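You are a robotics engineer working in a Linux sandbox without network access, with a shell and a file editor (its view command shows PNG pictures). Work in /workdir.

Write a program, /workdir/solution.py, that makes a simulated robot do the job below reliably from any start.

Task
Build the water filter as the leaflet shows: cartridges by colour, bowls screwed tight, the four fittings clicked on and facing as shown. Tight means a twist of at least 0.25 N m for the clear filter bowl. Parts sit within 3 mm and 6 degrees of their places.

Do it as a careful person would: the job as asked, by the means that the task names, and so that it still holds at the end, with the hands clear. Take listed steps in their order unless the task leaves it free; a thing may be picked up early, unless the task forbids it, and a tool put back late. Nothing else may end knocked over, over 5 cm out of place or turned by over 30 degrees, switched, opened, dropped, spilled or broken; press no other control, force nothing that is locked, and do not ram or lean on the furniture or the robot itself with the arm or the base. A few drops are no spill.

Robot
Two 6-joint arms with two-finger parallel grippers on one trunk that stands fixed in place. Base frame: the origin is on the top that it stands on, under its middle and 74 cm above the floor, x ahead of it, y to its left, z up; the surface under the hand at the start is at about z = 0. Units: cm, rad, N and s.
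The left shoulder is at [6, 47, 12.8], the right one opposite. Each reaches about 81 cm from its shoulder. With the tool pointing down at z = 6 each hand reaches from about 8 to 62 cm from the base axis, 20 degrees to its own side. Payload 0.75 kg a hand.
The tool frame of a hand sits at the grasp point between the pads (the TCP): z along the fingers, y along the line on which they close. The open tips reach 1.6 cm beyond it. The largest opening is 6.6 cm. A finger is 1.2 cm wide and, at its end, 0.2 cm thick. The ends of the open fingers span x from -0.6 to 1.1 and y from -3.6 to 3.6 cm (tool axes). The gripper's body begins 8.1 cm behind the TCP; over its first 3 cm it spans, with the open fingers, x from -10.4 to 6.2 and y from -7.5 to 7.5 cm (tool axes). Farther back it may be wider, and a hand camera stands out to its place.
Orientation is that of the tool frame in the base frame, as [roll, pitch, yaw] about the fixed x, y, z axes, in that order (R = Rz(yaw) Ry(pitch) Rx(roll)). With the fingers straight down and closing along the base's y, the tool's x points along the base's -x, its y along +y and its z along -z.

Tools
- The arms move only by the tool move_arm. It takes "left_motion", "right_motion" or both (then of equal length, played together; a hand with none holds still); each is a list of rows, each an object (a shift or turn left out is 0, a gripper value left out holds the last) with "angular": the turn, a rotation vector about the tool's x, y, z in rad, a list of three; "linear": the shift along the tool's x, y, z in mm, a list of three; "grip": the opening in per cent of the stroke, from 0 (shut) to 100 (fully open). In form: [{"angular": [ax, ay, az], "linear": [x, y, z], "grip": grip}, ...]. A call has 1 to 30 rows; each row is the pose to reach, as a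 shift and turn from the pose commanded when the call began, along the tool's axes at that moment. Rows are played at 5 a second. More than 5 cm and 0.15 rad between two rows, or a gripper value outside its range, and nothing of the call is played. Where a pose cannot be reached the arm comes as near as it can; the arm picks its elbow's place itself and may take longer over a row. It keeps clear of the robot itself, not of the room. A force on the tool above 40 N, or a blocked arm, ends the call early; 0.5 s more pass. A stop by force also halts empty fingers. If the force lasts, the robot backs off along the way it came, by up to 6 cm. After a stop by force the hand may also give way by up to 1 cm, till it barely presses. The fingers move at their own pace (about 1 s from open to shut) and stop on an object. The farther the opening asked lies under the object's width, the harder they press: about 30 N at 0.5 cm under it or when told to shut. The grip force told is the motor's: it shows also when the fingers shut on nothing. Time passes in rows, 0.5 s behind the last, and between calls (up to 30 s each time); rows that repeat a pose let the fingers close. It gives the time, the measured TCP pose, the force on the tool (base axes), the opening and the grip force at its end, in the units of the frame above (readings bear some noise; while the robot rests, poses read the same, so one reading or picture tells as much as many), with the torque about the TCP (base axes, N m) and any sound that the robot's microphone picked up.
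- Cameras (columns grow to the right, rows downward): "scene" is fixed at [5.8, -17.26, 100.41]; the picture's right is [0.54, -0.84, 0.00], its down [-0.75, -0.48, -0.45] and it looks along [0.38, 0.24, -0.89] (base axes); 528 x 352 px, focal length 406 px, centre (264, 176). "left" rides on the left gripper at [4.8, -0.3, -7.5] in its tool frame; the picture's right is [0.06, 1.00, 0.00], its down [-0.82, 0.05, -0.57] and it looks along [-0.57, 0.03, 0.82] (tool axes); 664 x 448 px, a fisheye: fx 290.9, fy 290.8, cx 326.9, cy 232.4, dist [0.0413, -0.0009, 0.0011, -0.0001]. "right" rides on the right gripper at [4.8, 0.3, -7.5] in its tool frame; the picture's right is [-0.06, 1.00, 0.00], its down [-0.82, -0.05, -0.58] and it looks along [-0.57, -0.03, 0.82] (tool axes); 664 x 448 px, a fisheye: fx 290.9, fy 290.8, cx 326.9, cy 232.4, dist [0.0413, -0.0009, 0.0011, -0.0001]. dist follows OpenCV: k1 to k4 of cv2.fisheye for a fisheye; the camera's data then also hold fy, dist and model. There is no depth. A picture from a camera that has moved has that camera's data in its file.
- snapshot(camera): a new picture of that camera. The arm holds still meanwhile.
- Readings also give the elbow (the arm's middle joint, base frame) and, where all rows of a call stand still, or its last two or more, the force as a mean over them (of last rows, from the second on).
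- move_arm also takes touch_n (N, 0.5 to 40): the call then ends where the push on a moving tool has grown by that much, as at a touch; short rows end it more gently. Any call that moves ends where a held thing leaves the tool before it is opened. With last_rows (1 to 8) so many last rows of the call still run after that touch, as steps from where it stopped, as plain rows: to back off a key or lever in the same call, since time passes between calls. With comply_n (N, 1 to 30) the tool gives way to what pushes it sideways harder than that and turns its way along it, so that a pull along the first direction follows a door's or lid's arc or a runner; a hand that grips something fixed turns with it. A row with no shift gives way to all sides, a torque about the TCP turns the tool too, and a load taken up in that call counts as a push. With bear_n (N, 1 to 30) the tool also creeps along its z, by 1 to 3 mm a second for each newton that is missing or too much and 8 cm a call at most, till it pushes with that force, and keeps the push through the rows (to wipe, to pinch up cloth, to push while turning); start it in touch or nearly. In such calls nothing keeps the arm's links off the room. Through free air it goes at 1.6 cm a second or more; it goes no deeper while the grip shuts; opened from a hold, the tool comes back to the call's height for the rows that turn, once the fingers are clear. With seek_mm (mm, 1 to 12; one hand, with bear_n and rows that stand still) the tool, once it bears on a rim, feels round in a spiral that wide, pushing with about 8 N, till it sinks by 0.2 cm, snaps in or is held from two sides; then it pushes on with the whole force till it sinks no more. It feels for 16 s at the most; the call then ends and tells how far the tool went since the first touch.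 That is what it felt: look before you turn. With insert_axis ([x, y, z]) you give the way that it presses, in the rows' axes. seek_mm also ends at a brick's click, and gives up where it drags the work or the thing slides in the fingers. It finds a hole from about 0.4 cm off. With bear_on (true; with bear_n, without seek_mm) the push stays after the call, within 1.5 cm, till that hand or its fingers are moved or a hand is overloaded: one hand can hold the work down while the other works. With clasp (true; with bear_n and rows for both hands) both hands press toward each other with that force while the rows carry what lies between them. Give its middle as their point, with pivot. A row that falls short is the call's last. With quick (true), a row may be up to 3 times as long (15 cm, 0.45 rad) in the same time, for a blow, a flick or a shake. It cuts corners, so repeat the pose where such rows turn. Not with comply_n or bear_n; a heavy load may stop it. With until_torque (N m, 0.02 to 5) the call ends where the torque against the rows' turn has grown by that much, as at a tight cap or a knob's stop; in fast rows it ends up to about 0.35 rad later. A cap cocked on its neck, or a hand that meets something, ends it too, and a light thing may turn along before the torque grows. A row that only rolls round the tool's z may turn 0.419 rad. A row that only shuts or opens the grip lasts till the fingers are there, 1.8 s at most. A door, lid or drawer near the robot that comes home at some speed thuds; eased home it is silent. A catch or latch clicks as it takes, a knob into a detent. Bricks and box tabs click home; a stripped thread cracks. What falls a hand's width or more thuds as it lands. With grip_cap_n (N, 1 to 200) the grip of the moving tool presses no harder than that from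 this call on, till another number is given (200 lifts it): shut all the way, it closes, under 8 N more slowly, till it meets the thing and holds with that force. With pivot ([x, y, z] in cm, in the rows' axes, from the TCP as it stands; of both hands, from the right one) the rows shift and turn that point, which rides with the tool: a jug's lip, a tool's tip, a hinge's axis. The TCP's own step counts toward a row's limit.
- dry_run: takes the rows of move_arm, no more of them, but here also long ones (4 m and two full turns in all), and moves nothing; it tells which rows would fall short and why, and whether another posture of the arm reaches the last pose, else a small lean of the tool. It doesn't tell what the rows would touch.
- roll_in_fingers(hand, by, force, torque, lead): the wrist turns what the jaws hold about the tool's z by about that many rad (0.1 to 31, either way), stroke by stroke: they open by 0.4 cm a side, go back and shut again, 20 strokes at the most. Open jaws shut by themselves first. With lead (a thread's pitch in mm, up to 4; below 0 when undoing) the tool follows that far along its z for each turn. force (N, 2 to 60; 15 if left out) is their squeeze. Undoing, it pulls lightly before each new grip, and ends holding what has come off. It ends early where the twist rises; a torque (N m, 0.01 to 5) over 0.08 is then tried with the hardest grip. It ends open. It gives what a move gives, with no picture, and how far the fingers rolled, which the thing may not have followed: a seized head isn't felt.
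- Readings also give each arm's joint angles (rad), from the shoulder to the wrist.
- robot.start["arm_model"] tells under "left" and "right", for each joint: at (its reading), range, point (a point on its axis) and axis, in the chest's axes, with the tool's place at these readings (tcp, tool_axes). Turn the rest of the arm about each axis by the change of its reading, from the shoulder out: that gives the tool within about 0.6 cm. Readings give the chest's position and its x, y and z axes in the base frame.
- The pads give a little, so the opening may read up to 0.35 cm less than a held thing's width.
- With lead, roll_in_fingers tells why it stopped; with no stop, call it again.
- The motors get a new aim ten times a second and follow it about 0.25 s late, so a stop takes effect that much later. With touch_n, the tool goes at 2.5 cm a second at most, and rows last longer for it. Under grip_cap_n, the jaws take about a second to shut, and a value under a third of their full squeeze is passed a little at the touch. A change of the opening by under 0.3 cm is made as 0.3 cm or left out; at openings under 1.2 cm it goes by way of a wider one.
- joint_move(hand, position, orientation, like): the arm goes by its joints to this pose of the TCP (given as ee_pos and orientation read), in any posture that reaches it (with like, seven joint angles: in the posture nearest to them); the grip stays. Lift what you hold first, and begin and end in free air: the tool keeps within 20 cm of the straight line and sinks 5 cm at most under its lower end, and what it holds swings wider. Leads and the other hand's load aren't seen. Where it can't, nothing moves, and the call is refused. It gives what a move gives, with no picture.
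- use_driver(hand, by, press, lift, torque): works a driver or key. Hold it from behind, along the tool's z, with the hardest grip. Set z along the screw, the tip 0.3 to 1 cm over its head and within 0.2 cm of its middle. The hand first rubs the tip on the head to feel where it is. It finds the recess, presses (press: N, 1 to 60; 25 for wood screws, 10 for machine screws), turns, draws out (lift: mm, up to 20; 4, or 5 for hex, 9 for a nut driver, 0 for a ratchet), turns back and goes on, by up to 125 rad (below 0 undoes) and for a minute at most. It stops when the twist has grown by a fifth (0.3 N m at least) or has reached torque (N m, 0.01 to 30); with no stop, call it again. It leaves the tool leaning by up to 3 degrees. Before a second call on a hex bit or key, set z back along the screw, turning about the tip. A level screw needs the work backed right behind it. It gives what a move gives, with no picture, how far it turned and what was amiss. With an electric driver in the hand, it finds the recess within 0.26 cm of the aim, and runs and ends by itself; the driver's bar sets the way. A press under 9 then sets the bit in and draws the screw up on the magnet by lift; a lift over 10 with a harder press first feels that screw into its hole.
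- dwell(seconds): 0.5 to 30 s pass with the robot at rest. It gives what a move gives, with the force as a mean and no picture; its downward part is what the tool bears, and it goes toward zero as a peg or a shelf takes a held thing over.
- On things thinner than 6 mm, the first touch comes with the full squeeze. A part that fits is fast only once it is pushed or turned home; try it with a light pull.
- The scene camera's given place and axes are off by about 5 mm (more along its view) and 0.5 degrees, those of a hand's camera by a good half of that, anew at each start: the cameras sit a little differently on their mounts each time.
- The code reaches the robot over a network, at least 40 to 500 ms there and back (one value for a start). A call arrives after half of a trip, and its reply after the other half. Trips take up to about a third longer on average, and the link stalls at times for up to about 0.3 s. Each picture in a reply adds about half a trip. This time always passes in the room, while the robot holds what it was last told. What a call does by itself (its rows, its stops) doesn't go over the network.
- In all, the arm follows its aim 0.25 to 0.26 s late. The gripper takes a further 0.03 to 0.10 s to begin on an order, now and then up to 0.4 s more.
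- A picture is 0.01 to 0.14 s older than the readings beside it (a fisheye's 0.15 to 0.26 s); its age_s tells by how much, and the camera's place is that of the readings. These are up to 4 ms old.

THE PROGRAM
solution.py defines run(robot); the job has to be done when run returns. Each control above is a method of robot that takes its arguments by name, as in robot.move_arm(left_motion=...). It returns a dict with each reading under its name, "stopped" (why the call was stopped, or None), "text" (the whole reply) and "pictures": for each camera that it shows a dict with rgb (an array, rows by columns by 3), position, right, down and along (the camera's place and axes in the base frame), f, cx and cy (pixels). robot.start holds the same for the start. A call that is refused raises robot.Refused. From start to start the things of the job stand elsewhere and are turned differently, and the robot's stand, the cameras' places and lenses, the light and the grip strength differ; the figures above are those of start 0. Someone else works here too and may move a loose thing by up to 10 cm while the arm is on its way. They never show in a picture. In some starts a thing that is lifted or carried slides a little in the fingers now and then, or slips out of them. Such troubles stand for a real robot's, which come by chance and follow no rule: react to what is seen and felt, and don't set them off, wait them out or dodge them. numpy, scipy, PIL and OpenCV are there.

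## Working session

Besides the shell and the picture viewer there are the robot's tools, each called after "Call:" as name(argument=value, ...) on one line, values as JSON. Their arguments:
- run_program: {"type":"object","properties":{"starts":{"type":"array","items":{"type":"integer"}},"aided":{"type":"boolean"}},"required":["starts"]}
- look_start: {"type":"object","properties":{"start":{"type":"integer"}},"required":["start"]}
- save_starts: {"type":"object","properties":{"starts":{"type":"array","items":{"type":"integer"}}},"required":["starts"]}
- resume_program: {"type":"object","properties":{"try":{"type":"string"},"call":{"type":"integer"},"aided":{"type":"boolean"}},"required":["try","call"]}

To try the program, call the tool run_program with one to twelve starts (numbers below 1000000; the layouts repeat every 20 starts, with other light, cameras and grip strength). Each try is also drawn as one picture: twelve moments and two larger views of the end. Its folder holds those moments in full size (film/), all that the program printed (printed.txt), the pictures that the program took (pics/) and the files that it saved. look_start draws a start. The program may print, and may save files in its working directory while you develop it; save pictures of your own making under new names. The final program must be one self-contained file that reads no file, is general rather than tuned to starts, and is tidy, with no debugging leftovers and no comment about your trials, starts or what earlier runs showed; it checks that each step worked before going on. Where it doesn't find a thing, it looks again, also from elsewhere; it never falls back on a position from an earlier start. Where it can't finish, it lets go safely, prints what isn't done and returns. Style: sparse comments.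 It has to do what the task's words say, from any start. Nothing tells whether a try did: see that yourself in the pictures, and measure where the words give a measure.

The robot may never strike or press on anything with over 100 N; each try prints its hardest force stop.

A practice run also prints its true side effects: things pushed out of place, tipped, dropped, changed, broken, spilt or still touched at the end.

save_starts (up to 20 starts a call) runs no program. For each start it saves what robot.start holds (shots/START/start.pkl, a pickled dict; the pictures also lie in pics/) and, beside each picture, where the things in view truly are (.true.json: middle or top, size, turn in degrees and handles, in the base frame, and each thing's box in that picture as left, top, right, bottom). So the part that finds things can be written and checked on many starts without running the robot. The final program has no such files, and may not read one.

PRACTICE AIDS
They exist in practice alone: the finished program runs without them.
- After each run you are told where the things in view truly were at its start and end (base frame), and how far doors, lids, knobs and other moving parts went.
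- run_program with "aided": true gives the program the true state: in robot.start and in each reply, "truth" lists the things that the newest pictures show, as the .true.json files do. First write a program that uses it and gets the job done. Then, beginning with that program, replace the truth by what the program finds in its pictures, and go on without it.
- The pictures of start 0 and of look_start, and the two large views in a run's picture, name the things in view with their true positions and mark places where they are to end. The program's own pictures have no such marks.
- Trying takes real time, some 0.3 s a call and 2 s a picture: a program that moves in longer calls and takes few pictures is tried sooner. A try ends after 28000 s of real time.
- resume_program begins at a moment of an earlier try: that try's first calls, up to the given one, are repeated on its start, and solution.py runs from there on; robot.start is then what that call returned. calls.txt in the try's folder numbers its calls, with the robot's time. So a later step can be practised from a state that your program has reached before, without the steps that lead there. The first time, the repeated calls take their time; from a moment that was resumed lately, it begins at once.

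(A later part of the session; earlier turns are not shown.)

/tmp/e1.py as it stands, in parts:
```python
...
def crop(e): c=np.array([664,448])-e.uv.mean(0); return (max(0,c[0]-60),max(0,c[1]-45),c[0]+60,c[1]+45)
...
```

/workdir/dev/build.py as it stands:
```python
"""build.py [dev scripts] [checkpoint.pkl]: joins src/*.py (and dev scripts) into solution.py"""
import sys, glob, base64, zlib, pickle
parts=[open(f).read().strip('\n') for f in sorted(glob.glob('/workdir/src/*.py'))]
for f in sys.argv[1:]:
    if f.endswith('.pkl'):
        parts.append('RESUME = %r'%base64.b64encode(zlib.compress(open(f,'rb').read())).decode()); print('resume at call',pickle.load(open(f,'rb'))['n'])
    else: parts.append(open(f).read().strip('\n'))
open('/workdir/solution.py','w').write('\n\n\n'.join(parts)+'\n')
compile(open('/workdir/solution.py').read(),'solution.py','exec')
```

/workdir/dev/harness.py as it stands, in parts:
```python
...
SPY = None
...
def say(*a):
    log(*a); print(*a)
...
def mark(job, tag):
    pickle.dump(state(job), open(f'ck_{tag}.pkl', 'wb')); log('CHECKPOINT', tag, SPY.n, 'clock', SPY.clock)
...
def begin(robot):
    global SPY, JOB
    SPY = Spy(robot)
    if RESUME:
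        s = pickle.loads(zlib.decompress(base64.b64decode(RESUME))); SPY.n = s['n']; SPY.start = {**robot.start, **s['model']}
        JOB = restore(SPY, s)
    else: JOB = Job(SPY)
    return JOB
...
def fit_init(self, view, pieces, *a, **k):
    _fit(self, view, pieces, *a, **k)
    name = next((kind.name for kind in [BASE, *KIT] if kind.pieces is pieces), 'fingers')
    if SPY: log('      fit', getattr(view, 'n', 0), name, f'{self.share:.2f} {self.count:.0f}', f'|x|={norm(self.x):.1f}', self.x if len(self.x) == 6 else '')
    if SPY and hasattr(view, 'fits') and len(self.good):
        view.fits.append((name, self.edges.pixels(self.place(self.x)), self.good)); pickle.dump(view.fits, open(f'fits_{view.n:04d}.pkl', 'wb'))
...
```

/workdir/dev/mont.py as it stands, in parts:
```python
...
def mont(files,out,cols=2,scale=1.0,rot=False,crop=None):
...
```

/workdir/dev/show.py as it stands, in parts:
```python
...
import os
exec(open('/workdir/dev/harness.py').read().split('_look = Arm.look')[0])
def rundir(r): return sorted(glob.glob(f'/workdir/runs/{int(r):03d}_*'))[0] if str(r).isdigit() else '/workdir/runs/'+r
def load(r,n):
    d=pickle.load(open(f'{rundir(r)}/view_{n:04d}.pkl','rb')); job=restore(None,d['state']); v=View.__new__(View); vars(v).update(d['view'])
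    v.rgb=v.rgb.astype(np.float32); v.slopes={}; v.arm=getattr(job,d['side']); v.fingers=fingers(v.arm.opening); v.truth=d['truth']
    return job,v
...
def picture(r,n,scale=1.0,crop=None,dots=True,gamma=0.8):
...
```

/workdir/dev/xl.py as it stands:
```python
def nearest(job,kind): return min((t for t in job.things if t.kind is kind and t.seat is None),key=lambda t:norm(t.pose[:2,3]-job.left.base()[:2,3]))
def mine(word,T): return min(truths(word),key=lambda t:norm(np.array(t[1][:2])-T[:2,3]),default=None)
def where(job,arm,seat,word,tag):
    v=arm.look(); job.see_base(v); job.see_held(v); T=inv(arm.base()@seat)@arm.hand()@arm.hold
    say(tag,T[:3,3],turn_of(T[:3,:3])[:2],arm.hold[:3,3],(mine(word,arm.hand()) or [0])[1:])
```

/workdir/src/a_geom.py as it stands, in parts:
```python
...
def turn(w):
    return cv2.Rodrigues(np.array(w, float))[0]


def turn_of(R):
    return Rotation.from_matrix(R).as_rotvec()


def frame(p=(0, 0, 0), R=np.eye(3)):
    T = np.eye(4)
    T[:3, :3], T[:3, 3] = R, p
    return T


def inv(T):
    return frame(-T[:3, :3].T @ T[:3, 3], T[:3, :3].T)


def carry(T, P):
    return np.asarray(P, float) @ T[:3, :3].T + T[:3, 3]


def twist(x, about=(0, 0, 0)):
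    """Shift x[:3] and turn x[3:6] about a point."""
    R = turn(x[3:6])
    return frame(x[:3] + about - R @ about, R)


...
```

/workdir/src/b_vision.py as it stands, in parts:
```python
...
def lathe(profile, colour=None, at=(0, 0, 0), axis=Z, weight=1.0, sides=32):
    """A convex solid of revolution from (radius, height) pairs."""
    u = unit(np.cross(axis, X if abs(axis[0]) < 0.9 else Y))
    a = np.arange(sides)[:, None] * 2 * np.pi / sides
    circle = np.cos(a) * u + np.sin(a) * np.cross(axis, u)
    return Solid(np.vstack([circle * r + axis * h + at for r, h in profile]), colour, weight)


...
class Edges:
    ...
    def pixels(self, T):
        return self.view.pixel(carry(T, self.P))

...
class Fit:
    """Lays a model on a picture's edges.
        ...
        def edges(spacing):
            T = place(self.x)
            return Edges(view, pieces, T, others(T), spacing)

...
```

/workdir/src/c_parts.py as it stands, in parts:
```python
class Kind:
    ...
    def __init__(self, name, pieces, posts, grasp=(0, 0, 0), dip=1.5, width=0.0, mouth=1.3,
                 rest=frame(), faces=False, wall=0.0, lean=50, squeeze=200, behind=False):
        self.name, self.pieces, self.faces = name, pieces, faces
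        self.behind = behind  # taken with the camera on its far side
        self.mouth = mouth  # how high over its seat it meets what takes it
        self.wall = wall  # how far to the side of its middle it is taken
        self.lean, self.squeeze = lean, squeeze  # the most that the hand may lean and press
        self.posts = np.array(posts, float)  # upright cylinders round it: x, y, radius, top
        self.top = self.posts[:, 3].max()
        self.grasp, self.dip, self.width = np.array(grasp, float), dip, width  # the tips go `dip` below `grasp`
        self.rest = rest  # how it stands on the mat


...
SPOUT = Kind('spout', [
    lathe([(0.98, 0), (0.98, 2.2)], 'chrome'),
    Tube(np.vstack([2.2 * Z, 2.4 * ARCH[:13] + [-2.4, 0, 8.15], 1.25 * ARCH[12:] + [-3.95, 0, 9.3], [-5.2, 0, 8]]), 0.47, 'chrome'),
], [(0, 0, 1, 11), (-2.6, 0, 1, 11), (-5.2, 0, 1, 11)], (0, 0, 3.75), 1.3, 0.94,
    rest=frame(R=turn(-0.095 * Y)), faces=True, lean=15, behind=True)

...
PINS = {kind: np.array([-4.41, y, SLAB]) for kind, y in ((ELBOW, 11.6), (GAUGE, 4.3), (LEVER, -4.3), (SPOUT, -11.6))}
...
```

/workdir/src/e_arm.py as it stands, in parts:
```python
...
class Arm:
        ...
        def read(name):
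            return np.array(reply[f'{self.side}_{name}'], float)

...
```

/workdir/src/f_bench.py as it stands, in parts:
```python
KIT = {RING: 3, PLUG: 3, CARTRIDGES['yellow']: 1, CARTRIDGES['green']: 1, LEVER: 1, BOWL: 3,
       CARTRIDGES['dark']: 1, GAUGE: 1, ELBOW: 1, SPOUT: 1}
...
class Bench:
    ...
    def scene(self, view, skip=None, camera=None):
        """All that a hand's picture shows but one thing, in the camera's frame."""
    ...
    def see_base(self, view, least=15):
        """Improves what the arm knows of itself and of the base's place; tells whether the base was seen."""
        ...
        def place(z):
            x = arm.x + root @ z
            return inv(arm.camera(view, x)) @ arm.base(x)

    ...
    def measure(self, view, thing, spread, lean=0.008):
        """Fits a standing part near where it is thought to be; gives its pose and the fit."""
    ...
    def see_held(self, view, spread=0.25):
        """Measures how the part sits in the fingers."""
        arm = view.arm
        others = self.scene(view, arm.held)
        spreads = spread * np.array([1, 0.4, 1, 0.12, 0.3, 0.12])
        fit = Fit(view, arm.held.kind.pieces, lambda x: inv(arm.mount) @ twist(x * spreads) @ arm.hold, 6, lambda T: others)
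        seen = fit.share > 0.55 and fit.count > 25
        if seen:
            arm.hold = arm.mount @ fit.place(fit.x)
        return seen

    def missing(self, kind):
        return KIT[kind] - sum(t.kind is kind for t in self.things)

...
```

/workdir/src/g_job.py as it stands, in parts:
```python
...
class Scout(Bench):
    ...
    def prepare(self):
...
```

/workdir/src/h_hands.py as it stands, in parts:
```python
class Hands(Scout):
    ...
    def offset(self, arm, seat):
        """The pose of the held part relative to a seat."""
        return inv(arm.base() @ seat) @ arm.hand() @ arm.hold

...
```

View /workdir/v/a.png

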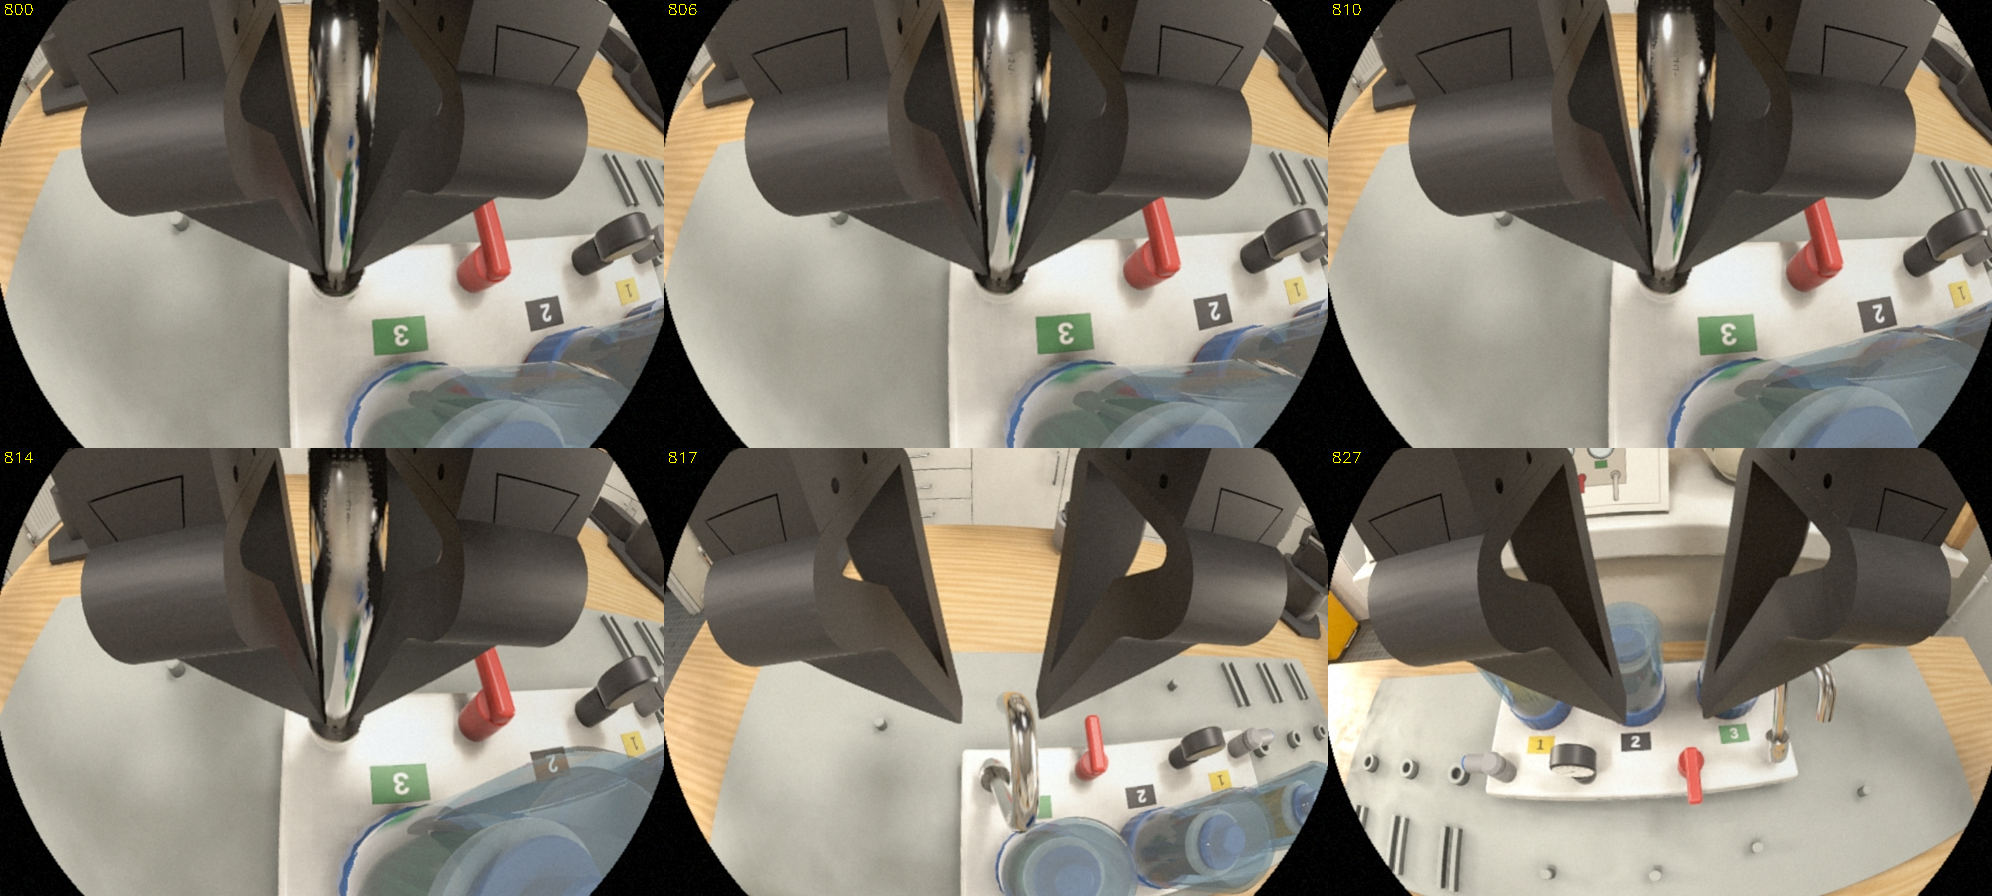

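```bash
cd /workdir && cat > /tmp/z.py <<'E'
import sys; sys.path.insert(0,'/workdir/dev')
from show import *
ims=[]
for n,c in ((786,(290,225,390,325)),(793,(290,225,390,325)),(796,(290,225,390,325)),(800,(290,225,390,325)),(806,(290,225,390,325)),(814,(290,225,390,325)),(817,(290,280,390,380)),(821,(450,250,550,350)),(825,(440,330,540,430)),(827,(400,240,500,340)),(829,(170,250,270,350)),(823,(280,190,380,290))):
    ims.append(picture(24,n,4,c,False,1.0))
mont(ims,'/workdir/v/a.png',cols=4)
E
python3 /tmp/z.py
```

```text
(no output)
```

View /workdir/v/a.png

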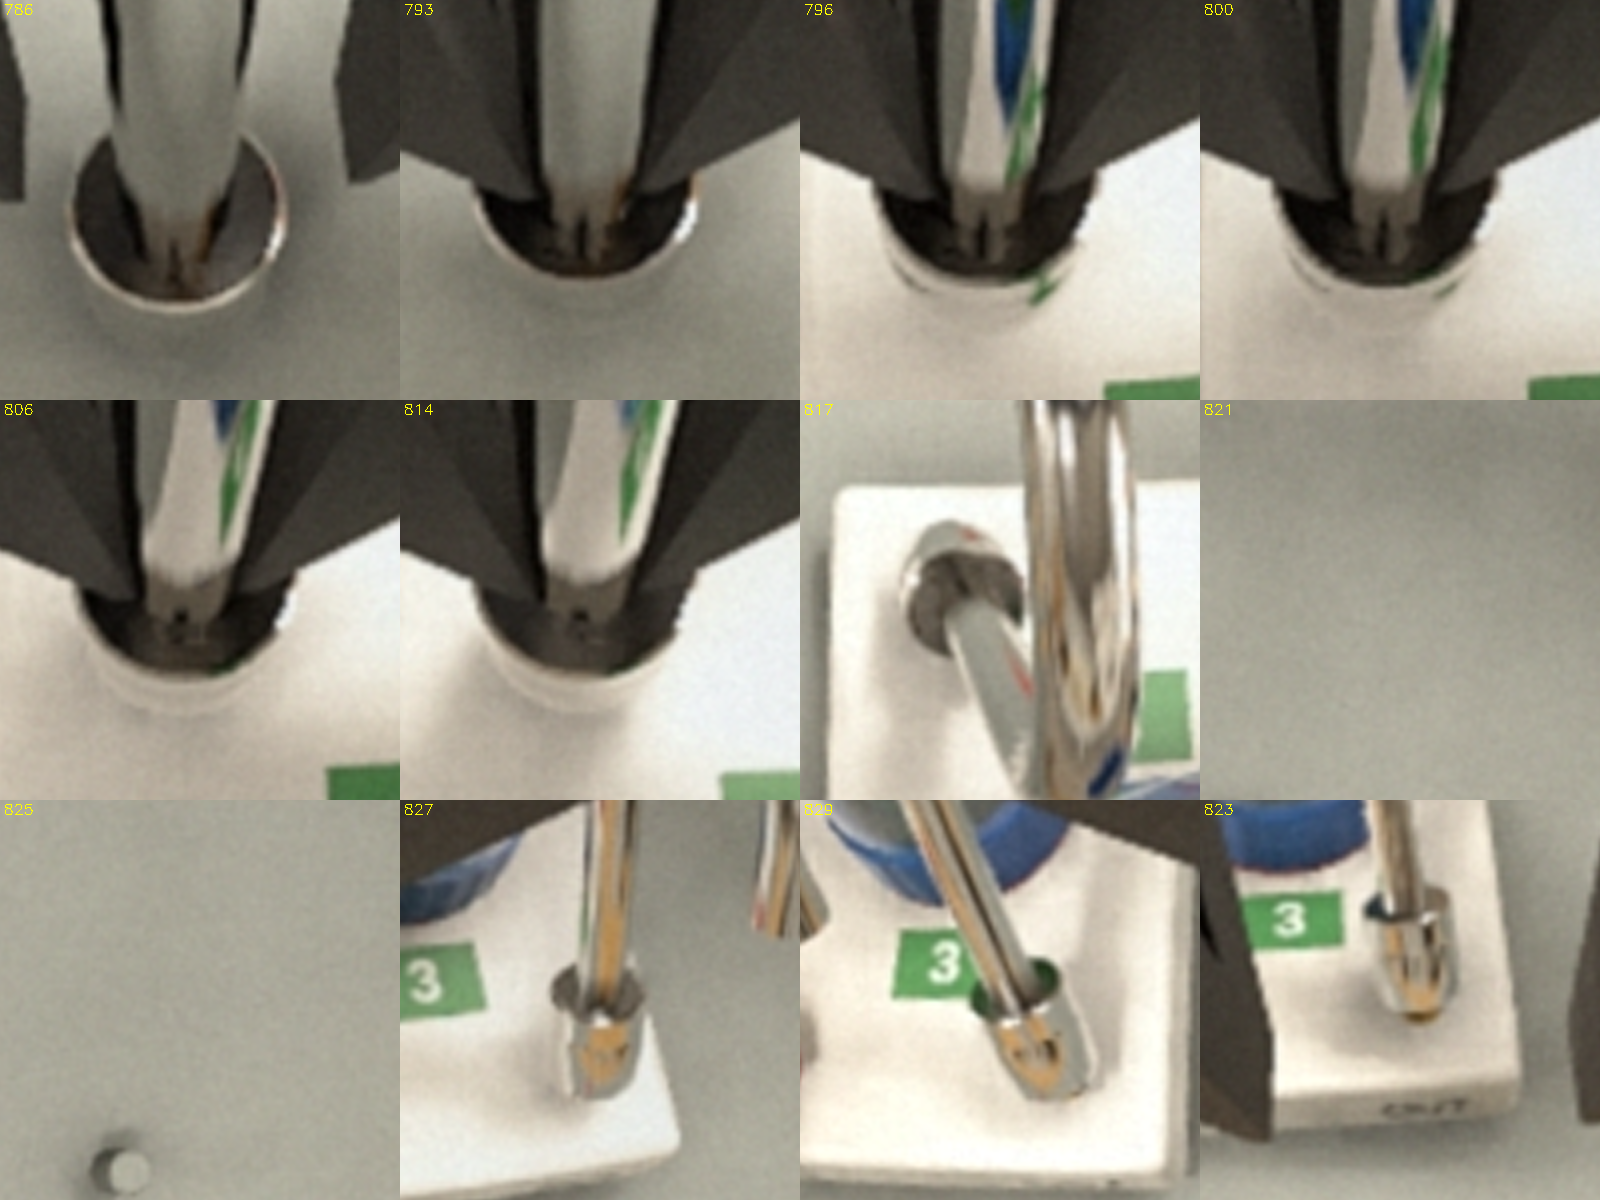

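```bash
cd /workdir && cat > /tmp/z.py <<'E'
import sys; sys.path.insert(0,'/workdir/dev')
from show import *
tube=SPOUT.pieces[1]
SPOUT.pieces=[lathe([(0.98,0),(0.98,2.1)]),lathe([(0.9,2.1),(0.9,2.2)],'dark',weight=2),tube]
ims=[]
def pic(v,fit,crop,s):
    im=cv2.resize(v.rgb.astype(np.uint8),None,fx=s,fy=s,interpolation=cv2.INTER_CUBIC)
    for u,g in zip(fit.edges.pixels(fit.place(fit.x)),fit.good): cv2.circle(im,tuple(np.round(((u+.5)*s-.5)*8).astype(int)),10,(0,255,0) if g else (255,0,255),-1,cv2.LINE_AA,3)
    return np.ascontiguousarray(im[::-1,::-1][crop[1]*s:crop[3]*s,crop[0]*s:crop[2]*s])
pose=None
for n,sp in ((782,.8),(786,.25)):
    job,v=load(24,n); job.see_base(v); t=[t for t in job.things if t.kind is SPOUT][0]
    if pose is not None: t.pose=pose
    pose,fit=job.measure(v,t,sp); print(n,fit.share,fit.count,fit.x,pose[:3,3],np.degrees(turn_of(pose[:3,:3])), 'shoulder',carry(pose,2.2*Z)); ims.append(pic(v,fit,(270,0,410,340),3))
job,v=load(24,793); old=[t for t in job.things if t.kind is SPOUT][0].pose
hold=v.arm.hold@inv(old)@pose; print('hold0',hold[:3,3],np.degrees(turn_of(hold[:3,:3]@np.diag([1,-1,-1]))))
for n in (793,796,800,806,814):
    job,v=load(24,n); job.see_base(v); arm=v.arm; arm.hold=hold
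    others=job.scene(v,arm.held); spreads=0.25*np.array([1,.4,1,.12,.3,.12])
    fit=Fit(v,SPOUT.pieces,lambda x: inv(arm.mount)@twist(x*spreads)@arm.hold,6,lambda T:others)
    hold=arm.hold=arm.mount@fit.place(fit.x); O=job.offset(arm,frame(PINS[SPOUT]))
    print(n,round(fit.share,2),fit.count,fit.x,hold[:3,3],np.degrees(turn_of(hold[:3,:3]@np.diag([1,-1,-1]))),'off',O[:3,3],np.degrees(turn_of(O[:3,:3])),'sd',np.sqrt(np.diag(fit.cov))*spreads); ims.append(pic(v,fit,(270,0,410,340),3))
mont(ims,'/workdir/v/a.png',cols=7)
E
python3 /tmp/z.py
```

```text
782 0.6923076923076923 108.0 [-0.11  0.18 -0.06  0.59 -0.06 -0.38] [ 31.47 -24.28   0.97] [ 1.65 -5.19 -3.24] shoulder [ 31.27 -24.34   3.16]
786 0.9096774193548387 141.0 [ 0.07 -0.25  1.44 -0.11 -0.33  0.19] [ 31.49 -24.35   1.26] [ 1.52 -5.75 -2.54] shoulder [ 31.27 -24.4    3.45]
hold0 [0.46 0.02 3.69] [ 0.14 -4.68  2.19]
793 0.75 83.0 [ 0.26 -0.13  0.35  0.24 -0.08  0.03] [ 0.5  -0.02  3.78] [ 0.54 -5.02  2.23] off [-4.55 -9.72  0.19] [ 2.1  -5.5  -3.52] sd [0.03 0.02 0.09 0.   0.02 0.02]
796 0.78 79.0 [ 0.07  0.03  0.57  0.09 -0.17  0.18] [ 0.47 -0.02  3.93] [ 0.7  -5.77  2.54] off [0.6  0.2  2.86] [ 2.65 -2.81 -2.68] sd [0.03 0.02 0.11 0.   0.02 0.03]
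800 0.81 73.0 [ 0.01  0.05  0.05  0.42  0.16 -0.18] [ 0.52 -0.07  3.94] [ 1.42 -5.1   2.19] off [0.67 0.09 1.91] [ 3.15 -1.89 -1.33] sd [0.03 0.02 0.11 0.   0.02 0.02]
806 0.89 93.0 [-0.66 -0.55 -0.39 -1.12  1.18  0.82] [0.7  0.02 3.78] [-0.35  0.01  3.61] off [0.89 0.08 1.48] [ 1.94 -7.24 -2.62] sd [0.02 0.02 0.1  0.   0.02 0.02]
814 0.88 98.0 [ 0.32 -0.02 -1.19 -0.14  0.16  0.25] [0.83 0.04 3.47] [-0.57  0.72  4.04] off [1.08 0.12 1.69] [ 2.32 -1.81 -2.24] sd [0.03 0.02 0.09 0.   0.02 0.02]
```

View /workdir/v/a.png

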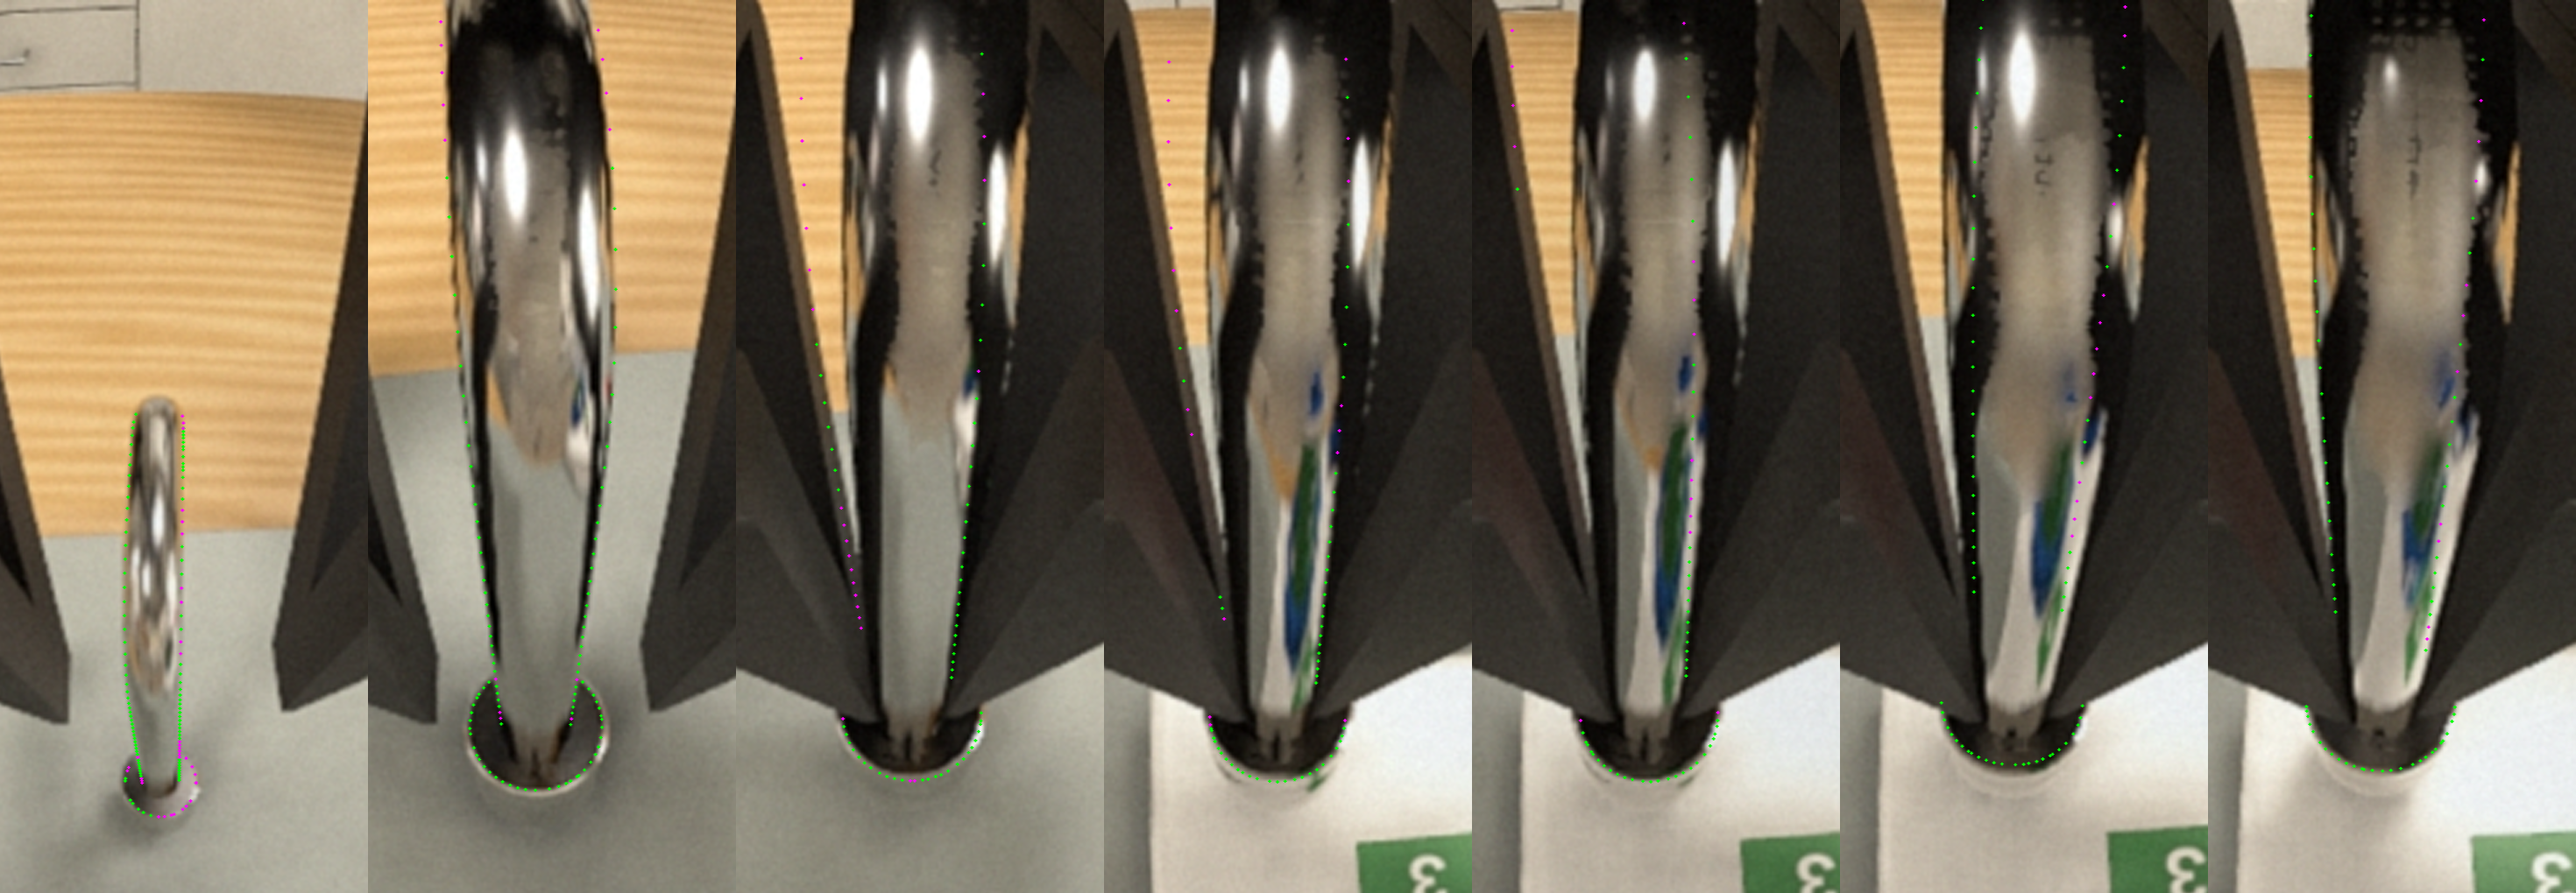

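```bash
cd /workdir && python3 - <<'E'
import re
p='src/c_parts.py'; s=open(p).read()
s=s.replace("""    lathe([(0.98, 0), (0.98, 2.2)], 'chrome'),
""","""    lathe([(0.98, 0), (0.98, 2.1)]),
    lathe([(0.91, 2.1), (0.91, 2.2)], 'dark', weight=2),  # its shoulder mirrors the gripper
""")
s=s.replace("rest=frame(R=turn(-0.095 * Y)), faces=True, lean=15, behind=True)","rest=frame(0.09 * Z, turn(-0.095 * Y)), faces=True, lean=15, behind=True, plain=2)")
s=s.replace("squeeze=200, behind=False):","squeeze=200, behind=False, plain=None):")
s=s.replace("""        self.behind = behind""","""        self.plain = pieces[:plain]  # the pieces that show well between the fingers
        self.behind = behind""")
open(p,'w').write(s)
p='src/f_bench.py'; s=open(p).read()
s=s.replace("fit = Fit(view, arm.held.kind.pieces, lambda x: inv(arm.mount) @ twist","fit = Fit(view, arm.held.kind.plain, lambda x: inv(arm.mount) @ twist")
open(p,'w').write(s)
p='dev/harness.py'; s=open(p).read()
s=s.replace("if kind.pieces is pieces)","if kind.pieces is pieces or kind.plain is pieces)")
open(p,'w').write(s)
E
cat > dev/x_prep.py <<'E'
def run(robot):
    job=begin(robot); t0=time.time(); c0=time.process_time()
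    try: job.prepare()
    except Trouble as e: say('Stopped:',e)
    except Exception: say(traceback.format_exc()[-900:])
    mark(job,'end')
    say('missing',[k.name for k in KIT if job.missing(k)],'calls',SPY.n,'real',round(time.time()-t0),'cpu',round(time.process_time()-c0),'t0',round(t0)%100000)
E
python3 dev/build.py dev/harness.py dev/xl.py dev/full.py dev/x_prep.py
```

```text
(no output)
```

Call:
run_program(starts=[1,2,3,4,5,6], aided=true)

```text
start 1: the program ran to its end; ended at 100 s after 43 calls; force stops 0; side effects: none; picture: runs/025_start1/film.png
truly, at the start (base frame, cm): water filter base middle [34.7, -2.5, 3.3], turned -93.0 degrees; red seal ring middle [23.5, 31.6, 2.0], turned -93.0 degrees; yellow filter cartridge middle [39.6, 23.3, 4.9], turned -93.0 degrees; blue end plug middle [32.0, 31.2, 2.3], turned -93.0 degrees; red seal ring middle [23.1, 24.2, 2.0], turned -93.0 degrees; black filter cartridge middle [40.0, 30.8, 4.9], turned -93.0 degrees; blue end plug middle [31.6, 23.7, 2.3], turned -93.0 degrees; red seal ring middle [22.7, 16.7, 2.0], turned -93.0 degrees; green filter cartridge middle [39.2, 15.8, 4.9], turned -93.0 degrees; blue end plug middle [31.2, 16.2, 2.3], turned -93.0 degrees; clear filter bowl middle [36.7, -22.6, 5.8], turned -93.0 degrees; clear filter bowl middle [36.2, -32.6, 5.8], turned -93.0 degrees; clear filter bowl middle [27.0, -35.6, 5.8], turned -93.0 degrees; grey inlet elbow middle [22.2, 7.0, 2.6], turned -93.0 degrees; filter gauge middle [21.7, -2.8, 3.7], turned -93.0 degrees; red filter lever middle [21.4, -11.3, 2.5], turned -93.0 degrees
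truly, at the end (base frame, cm): water filter base middle [34.7, -2.5, 3.3], turned -93.0 degrees; red seal ring middle [23.5, 31.6, 2.0], turned -93.0 degrees; yellow filter cartridge middle [39.6, 23.3, 4.9], turned -93.0 degrees; blue end plug middle [32.0, 31.2, 2.3], turned -93.0 degrees; red seal ring middle [23.1, 24.2, 2.0], turned -93.0 degrees; black filter cartridge middle [40.0, 30.8, 4.9], turned -93.0 degrees; blue end plug middle [31.6, 23.7, 2.3], turned -93.0 degrees; red seal ring middle [22.7, 16.7, 2.0], turned -93.0 degrees; green filter cartridge middle [39.2, 15.8, 4.9], turned -93.0 degrees; blue end plug middle [31.2, 16.2, 2.3], turned -93.0 degrees; clear filter bowl middle [36.7, -22.6, 5.8], turned -93.0 degrees; clear filter bowl middle [36.2, -32.6, 5.8], turned -93.0 degrees; clear filter bowl middle [27.0, -35.6, 5.8], turned -93.0 degrees; grey inlet elbow middle [22.2, 7.0, 2.6], turned -93.0 degrees; filter gauge middle [21.7, -2.8, 3.7], turned -93.0 degrees; red filter lever middle [21.4, -11.3, 2.5], turned -93.0 degrees
missing [] calls 43 real 113 cpu 10 t0 94440

start 2: the program ran to its end; ended at 103 s after 43 calls; force stops 0; side effects: none; picture: runs/025_start2/film.png
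truly, at the start (base frame, cm): water filter base middle [39.8, -0.6, 3.3], turned -88.0 degrees; red seal ring middle [25.8, 32.6, 2.0], turned -88.0 degrees; yellow filter cartridge middle [42.5, 25.5, 4.9], turned -88.0 degrees; blue end plug middle [34.3, 32.8, 2.3], turned -88.0 degrees; red seal ring middle [26.0, 25.1, 2.0], turned -88.0 degrees; black filter cartridge middle [42.3, 33.0, 4.9], turned -88.0 degrees; blue end plug middle [34.5, 25.3, 2.3], turned -88.0 degrees; red seal ring middle [26.3, 17.6, 2.0], turned -88.0 degrees; green filter cartridge middle [42.7, 18.0, 4.9], turned -88.0 degrees; blue end plug middle [34.7, 17.8, 2.3], turned -88.0 degrees; clear filter bowl middle [43.3, -20.5, 5.8], turned -88.0 degrees; clear filter bowl middle [43.6, -30.5, 5.8], turned -88.0 degrees; clear filter bowl middle [34.7, -34.2, 5.8], turned -88.0 degrees; grey inlet elbow middle [26.5, 7.9, 2.6], turned -88.0 degrees; filter gauge middle [26.8, -1.9, 3.7], turned -88.0 degrees; red filter lever middle [27.1, -10.4, 2.5], turned -88.0 degrees
truly, at the end (base frame, cm): water filter base middle [39.8, -0.6, 3.3], turned -88.0 degrees; red seal ring middle [25.8, 32.6, 2.0], turned -88.0 degrees; yellow filter cartridge middle [42.5, 25.5, 4.9], turned -88.0 degrees; blue end plug middle [34.3, 32.8, 2.3], turned -88.0 degrees; red seal ring middle [26.0, 25.1, 2.0], turned -88.0 degrees; black filter cartridge middle [42.3, 33.0, 4.9], turned -88.0 degrees; blue end plug middle [34.5, 25.3, 2.3], turned -88.0 degrees; red seal ring middle [26.3, 17.6, 2.0], turned -88.0 degrees; green filter cartridge middle [42.7, 18.0, 4.9], turned -88.0 degrees; blue end plug middle [34.7, 17.8, 2.3], turned -88.0 degrees; clear filter bowl middle [43.3,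 -20.5, 5.8], turned -88.0 degrees; clear filter bowl middle [43.6, -30.5, 5.8], turned -88.0 degrees; clear filter bowl middle [34.7, -34.2, 5.8], turned -88.0 degrees; grey inlet elbow middle [26.5, 7.9, 2.6], turned -88.0 degrees; filter gauge middle [26.8, -1.9, 3.7], turned -88.0 degrees; red filter lever middle [27.1, -10.4, 2.5], turned -88.0 degrees
missing [] calls 43 real 105 cpu 9 t0 94460

start 3: the program ran to its end; ended at 105 s after 43 calls; force stops 0; side effects: none; picture: runs/025_start3/film.png
truly, at the start (base frame, cm): water filter base middle [34.3, -3.6, 3.3], turned -90.0 degrees; red seal ring middle [21.4, 30.0, 2.0], turned -90.0 degrees; yellow filter cartridge middle [37.8, 22.4, 4.9], turned -90.0 degrees; blue end plug middle [29.9, 29.9, 2.3], turned -90.0 degrees; red seal ring middle [21.3, 22.5, 2.0], turned -90.0 degrees; black filter cartridge middle [37.9, 29.9, 4.9], turned -90.0 degrees; blue end plug middle [29.8, 22.4, 2.3], turned -90.0 degrees; red seal ring middle [21.3, 15.0, 2.0], turned -90.0 degrees; green filter cartridge middle [37.8, 14.9, 4.9], turned -90.0 degrees; blue end plug middle [29.8, 14.9, 2.3], turned -90.0 degrees; clear filter bowl middle [37.3, -23.6, 5.8], turned -90.0 degrees; clear filter bowl middle [37.3, -33.6, 5.8], turned -90.0 degrees; clear filter bowl middle [28.3, -37.1, 5.8], turned -90.0 degrees; grey inlet elbow middle [21.3, 5.3, 2.6], turned -90.0 degrees; filter gauge middle [21.3, -4.5, 3.7], turned -90.0 degrees; red filter lever middle [21.4, -13.0, 2.5], turned -90.0 degrees
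truly, at the end (base frame, cm): water filter base middle [34.3, -3.6, 3.3], turned -90.0 degrees; red seal ring middle [21.4, 30.0, 2.0], turned -90.0 degrees; yellow filter cartridge middle [37.8, 22.4, 4.9], turned -90.0 degrees; blue end plug middle [29.9, 29.9, 2.3], turned -90.0 degrees; red seal ring middle [21.3, 22.5, 2.0], turned -90.0 degrees; black filter cartridge middle [37.9, 29.9, 4.9], turned -90.0 degrees; blue end plug middle [29.8, 22.4, 2.3], turned -90.0 degrees; red seal ring middle [21.3, 15.0, 2.0], turned -90.0 degrees; green filter cartridge middle [37.8, 14.9, 4.9], turned -90.0 degrees; blue end plug middle [29.8, 14.9, 2.3], turned -90.0 degrees; clear filter bowl middle [37.3, -23.6, 5.8], turned -90.0 degrees; clear filter bowl middle [37.3, -33.6, 5.8], turned -90.0 degrees; clear filter bowl middle [28.3, -37.1, 5.8], turned -90.0 degrees; grey inlet elbow middle [21.3, 5.3, 2.6], turned -90.0 degrees; filter gauge middle [21.3, -4.5, 3.7], turned -90.0 degrees; red filter lever middle [21.4, -13.0, 2.5], turned -90.0 degrees
missing [] calls 43 real 110 cpu 9 t0 94440

start 4: the program ran to its end; ended at 108 s after 43 calls; force stops 0; side effects: none; picture: runs/025_start4/film.png
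truly, at the start (base frame, cm): water filter base middle [39.9, 0.3, 3.3], turned -92.0 degrees; red seal ring middle [28.1, 34.2, 2.0], turned -92.0 degrees; yellow filter cartridge middle [44.3, 26.1, 4.9], turned -92.0 degrees; blue end plug middle [36.6, 33.9, 2.3], turned -92.0 degrees; red seal ring middle [27.8, 26.7, 2.0], turned -92.0 degrees; black filter cartridge middle [44.6, 33.6, 4.9], turned -92.0 degrees; blue end plug middle [36.3, 26.4, 2.3], turned -92.0 degrees; red seal ring middle [27.5, 19.2, 2.0], turned -92.0 degrees; green filter cartridge middle [44.0, 18.6, 4.9], turned -92.0 degrees; blue end plug middle [36.0, 18.9, 2.3], turned -92.0 degrees; clear filter bowl middle [42.2, -19.8, 5.8], turned -92.0 degrees; clear filter bowl middle [41.9, -29.8, 5.8], turned -92.0 degrees; clear filter bowl middle [32.7, -33.0, 5.8], turned -92.0 degrees; grey inlet elbow middle [27.2, 9.5, 2.6], turned -92.0 degrees; filter gauge middle [26.9, -0.3, 3.7], turned -92.0 degrees; red filter lever middle [26.7, -8.8, 2.5], turned -92.0 degrees
truly, at the end (base frame, cm): water filter base middle [39.9, 0.3, 3.3], turned -92.0 degrees; red seal ring middle [28.1, 34.2, 2.0], turned -92.0 degrees; yellow filter cartridge middle [44.3, 26.1, 4.9], turned -92.0 degrees; blue end plug middle [36.6, 33.9, 2.3], turned -92.0 degrees; red seal ring middle [27.8, 26.7, 2.0], turned -92.0 degrees; black filter cartridge middle [44.6, 33.6, 4.9], turned -92.0 degrees; blue end plug middle [36.3, 26.4, 2.3], turned -92.0 degrees; red seal ring middle [27.5, 19.2, 2.0], turned -92.0 degrees; green filter cartridge middle [44.0, 18.6, 4.9], turned -92.0 degrees; blue end plug middle [36.0, 18.9, 2.3], turned -92.0 degrees; clear filter bowl middle [42.2, -19.8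, 5.8], turned -92.0 degrees; clear filter bowl middle [41.9, -29.8, 5.8], turned -92.0 degrees; clear filter bowl middle [32.7, -33.0, 5.8], turned -92.0 degrees; grey inlet elbow middle [27.2, 9.5, 2.6], turned -92.0 degrees; filter gauge middle [26.9, -0.3, 3.7], turned -92.0 degrees; red filter lever middle [26.7, -8.8, 2.5], turned -92.0 degrees
missing [] calls 43 real 112 cpu 10 t0 94440

start 5: the program ran to its end; ended at 100 s after 43 calls; force stops 0; side effects: none; picture: runs/025_start5/film.png
truly, at the start (base frame, cm): water filter base middle [35.9, -3.4, 3.3], turned -89.0 degrees; red seal ring middle [22.0, 29.7, 2.0], turned -89.0 degrees; yellow filter cartridge middle [38.7, 22.6, 4.9], turned -89.0 degrees; blue end plug middle [30.5, 29.9, 2.3], turned -89.0 degrees; red seal ring middle [22.2, 22.2, 2.0], turned -89.0 degrees; black filter cartridge middle [38.5, 30.1, 4.9], turned -89.0 degrees; blue end plug middle [30.7, 22.4, 2.3], turned -89.0 degrees; red seal ring middle [22.4, 14.7, 2.0], turned -89.0 degrees; green filter cartridge middle [38.9, 15.1, 4.9], turned -89.0 degrees; blue end plug middle [30.9, 14.9, 2.3], turned -89.0 degrees; clear filter bowl middle [39.4, -23.4, 5.8], turned -89.0 degrees; clear filter bowl middle [39.6, -33.4, 5.8], turned -89.0 degrees; clear filter bowl middle [30.7, -37.1, 5.8], turned -89.0 degrees; grey inlet elbow middle [22.7, 5.0, 2.6], turned -89.0 degrees; filter gauge middle [22.9, -4.8, 3.7], turned -89.0 degrees; red filter lever middle [23.2, -13.3, 2.5], turned -89.0 degrees
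truly, at the end (base frame, cm): water filter base middle [35.9, -3.4, 3.3], turned -89.0 degrees; red seal ring middle [22.0, 29.7, 2.0], turned -89.0 degrees; yellow filter cartridge middle [38.7, 22.6, 4.9], turned -89.0 degrees; blue end plug middle [30.5, 29.9, 2.3], turned -89.0 degrees; red seal ring middle [22.2, 22.2, 2.0], turned -89.0 degrees; black filter cartridge middle [38.5, 30.1, 4.9], turned -89.0 degrees; blue end plug middle [30.7, 22.4, 2.3], turned -89.0 degrees; red seal ring middle [22.4, 14.7, 2.0], turned -89.0 degrees; green filter cartridge middle [38.9, 15.1, 4.9], turned -89.0 degrees; blue end plug middle [30.9, 14.9, 2.3], turned -89.0 degrees; clear filter bowl middle [39.4, -23.4, 5.8], turned -89.0 degrees; clear filter bowl middle [39.6, -33.4, 5.8], turned -89.0 degrees; clear filter bowl middle [30.7, -37.1, 5.8], turned -89.0 degrees; grey inlet elbow middle [22.7, 5.0, 2.6], turned -89.0 degrees; filter gauge middle [22.9, -4.8, 3.7], turned -89.0 degrees; red filter lever middle [23.2, -13.3, 2.5], turned -89.0 degrees
missing [] calls 43 real 110 cpu 10 t0 94441

start 6: the program ran to its end; ended at 106 s after 43 calls; force stops 0; side effects: none; picture: runs/025_start6/film.png
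truly, at the start (base frame, cm): water filter base middle [39.8, -0.4, 3.3], turned -91.0 degrees; red seal ring middle [27.7, 33.5, 2.0], turned -91.0 degrees; yellow filter cartridge middle [44.0, 25.6, 4.9], turned -91.0 degrees; blue end plug middle [36.2, 33.3, 2.3], turned -91.0 degrees; red seal ring middle [27.5, 26.0, 2.0], turned -91.0 degrees; black filter cartridge middle [44.2, 33.1, 4.9], turned -91.0 degrees; blue end plug middle [36.0, 25.8, 2.3], turned -91.0 degrees; red seal ring middle [27.3, 18.5, 2.0], turned -91.0 degrees; green filter cartridge middle [43.8, 18.1, 4.9], turned -91.0 degrees; blue end plug middle [35.8, 18.3, 2.3], turned -91.0 degrees; clear filter bowl middle [42.3, -20.4, 5.8], turned -91.0 degrees; clear filter bowl middle [42.1, -30.4, 5.8], turned -91.0 degrees; clear filter bowl middle [33.0, -33.7, 5.8], turned -91.0 degrees; grey inlet elbow middle [27.1, 8.8, 2.6], turned -91.0 degrees; filter gauge middle [26.8, -1.0, 3.7], turned -91.0 degrees; red filter lever middle [26.7, -9.5, 2.5], turned -91.0 degrees
truly, at the end (base frame, cm): water filter base middle [39.8, -0.4, 3.3], turned -91.0 degrees; red seal ring middle [27.7, 33.5, 2.0], turned -91.0 degrees; yellow filter cartridge middle [44.0, 25.6, 4.9], turned -91.0 degrees; blue end plug middle [36.2, 33.3, 2.3], turned -91.0 degrees; red seal ring middle [27.5, 26.0, 2.0], turned -91.0 degrees; black filter cartridge middle [44.2, 33.1, 4.9], turned -91.0 degrees; blue end plug middle [36.0, 25.8, 2.3], turned -91.0 degrees; red seal ring middle [27.3, 18.5, 2.0], turned -91.0 degrees; green filter cartridge middle [43.8, 18.1, 4.9], turned -91.0 degrees; blue end plug middle [35.8, 18.3, 2.3], turned -91.0 degrees; clear filter bowl middle [42.3, -20.4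, 5.8], turned -91.0 degrees; clear filter bowl middle [42.1, -30.4, 5.8], turned -91.0 degrees; clear filter bowl middle [33.0, -33.7, 5.8], turned -91.0 degrees; grey inlet elbow middle [27.1, 8.8, 2.6], turned -91.0 degrees; filter gauge middle [26.8, -1.0, 3.7], turned -91.0 degrees; red filter lever middle [26.7, -9.5, 2.5], turned -91.0 degrees
missing [] calls 43 real 109 cpu 9 t0 94460
```

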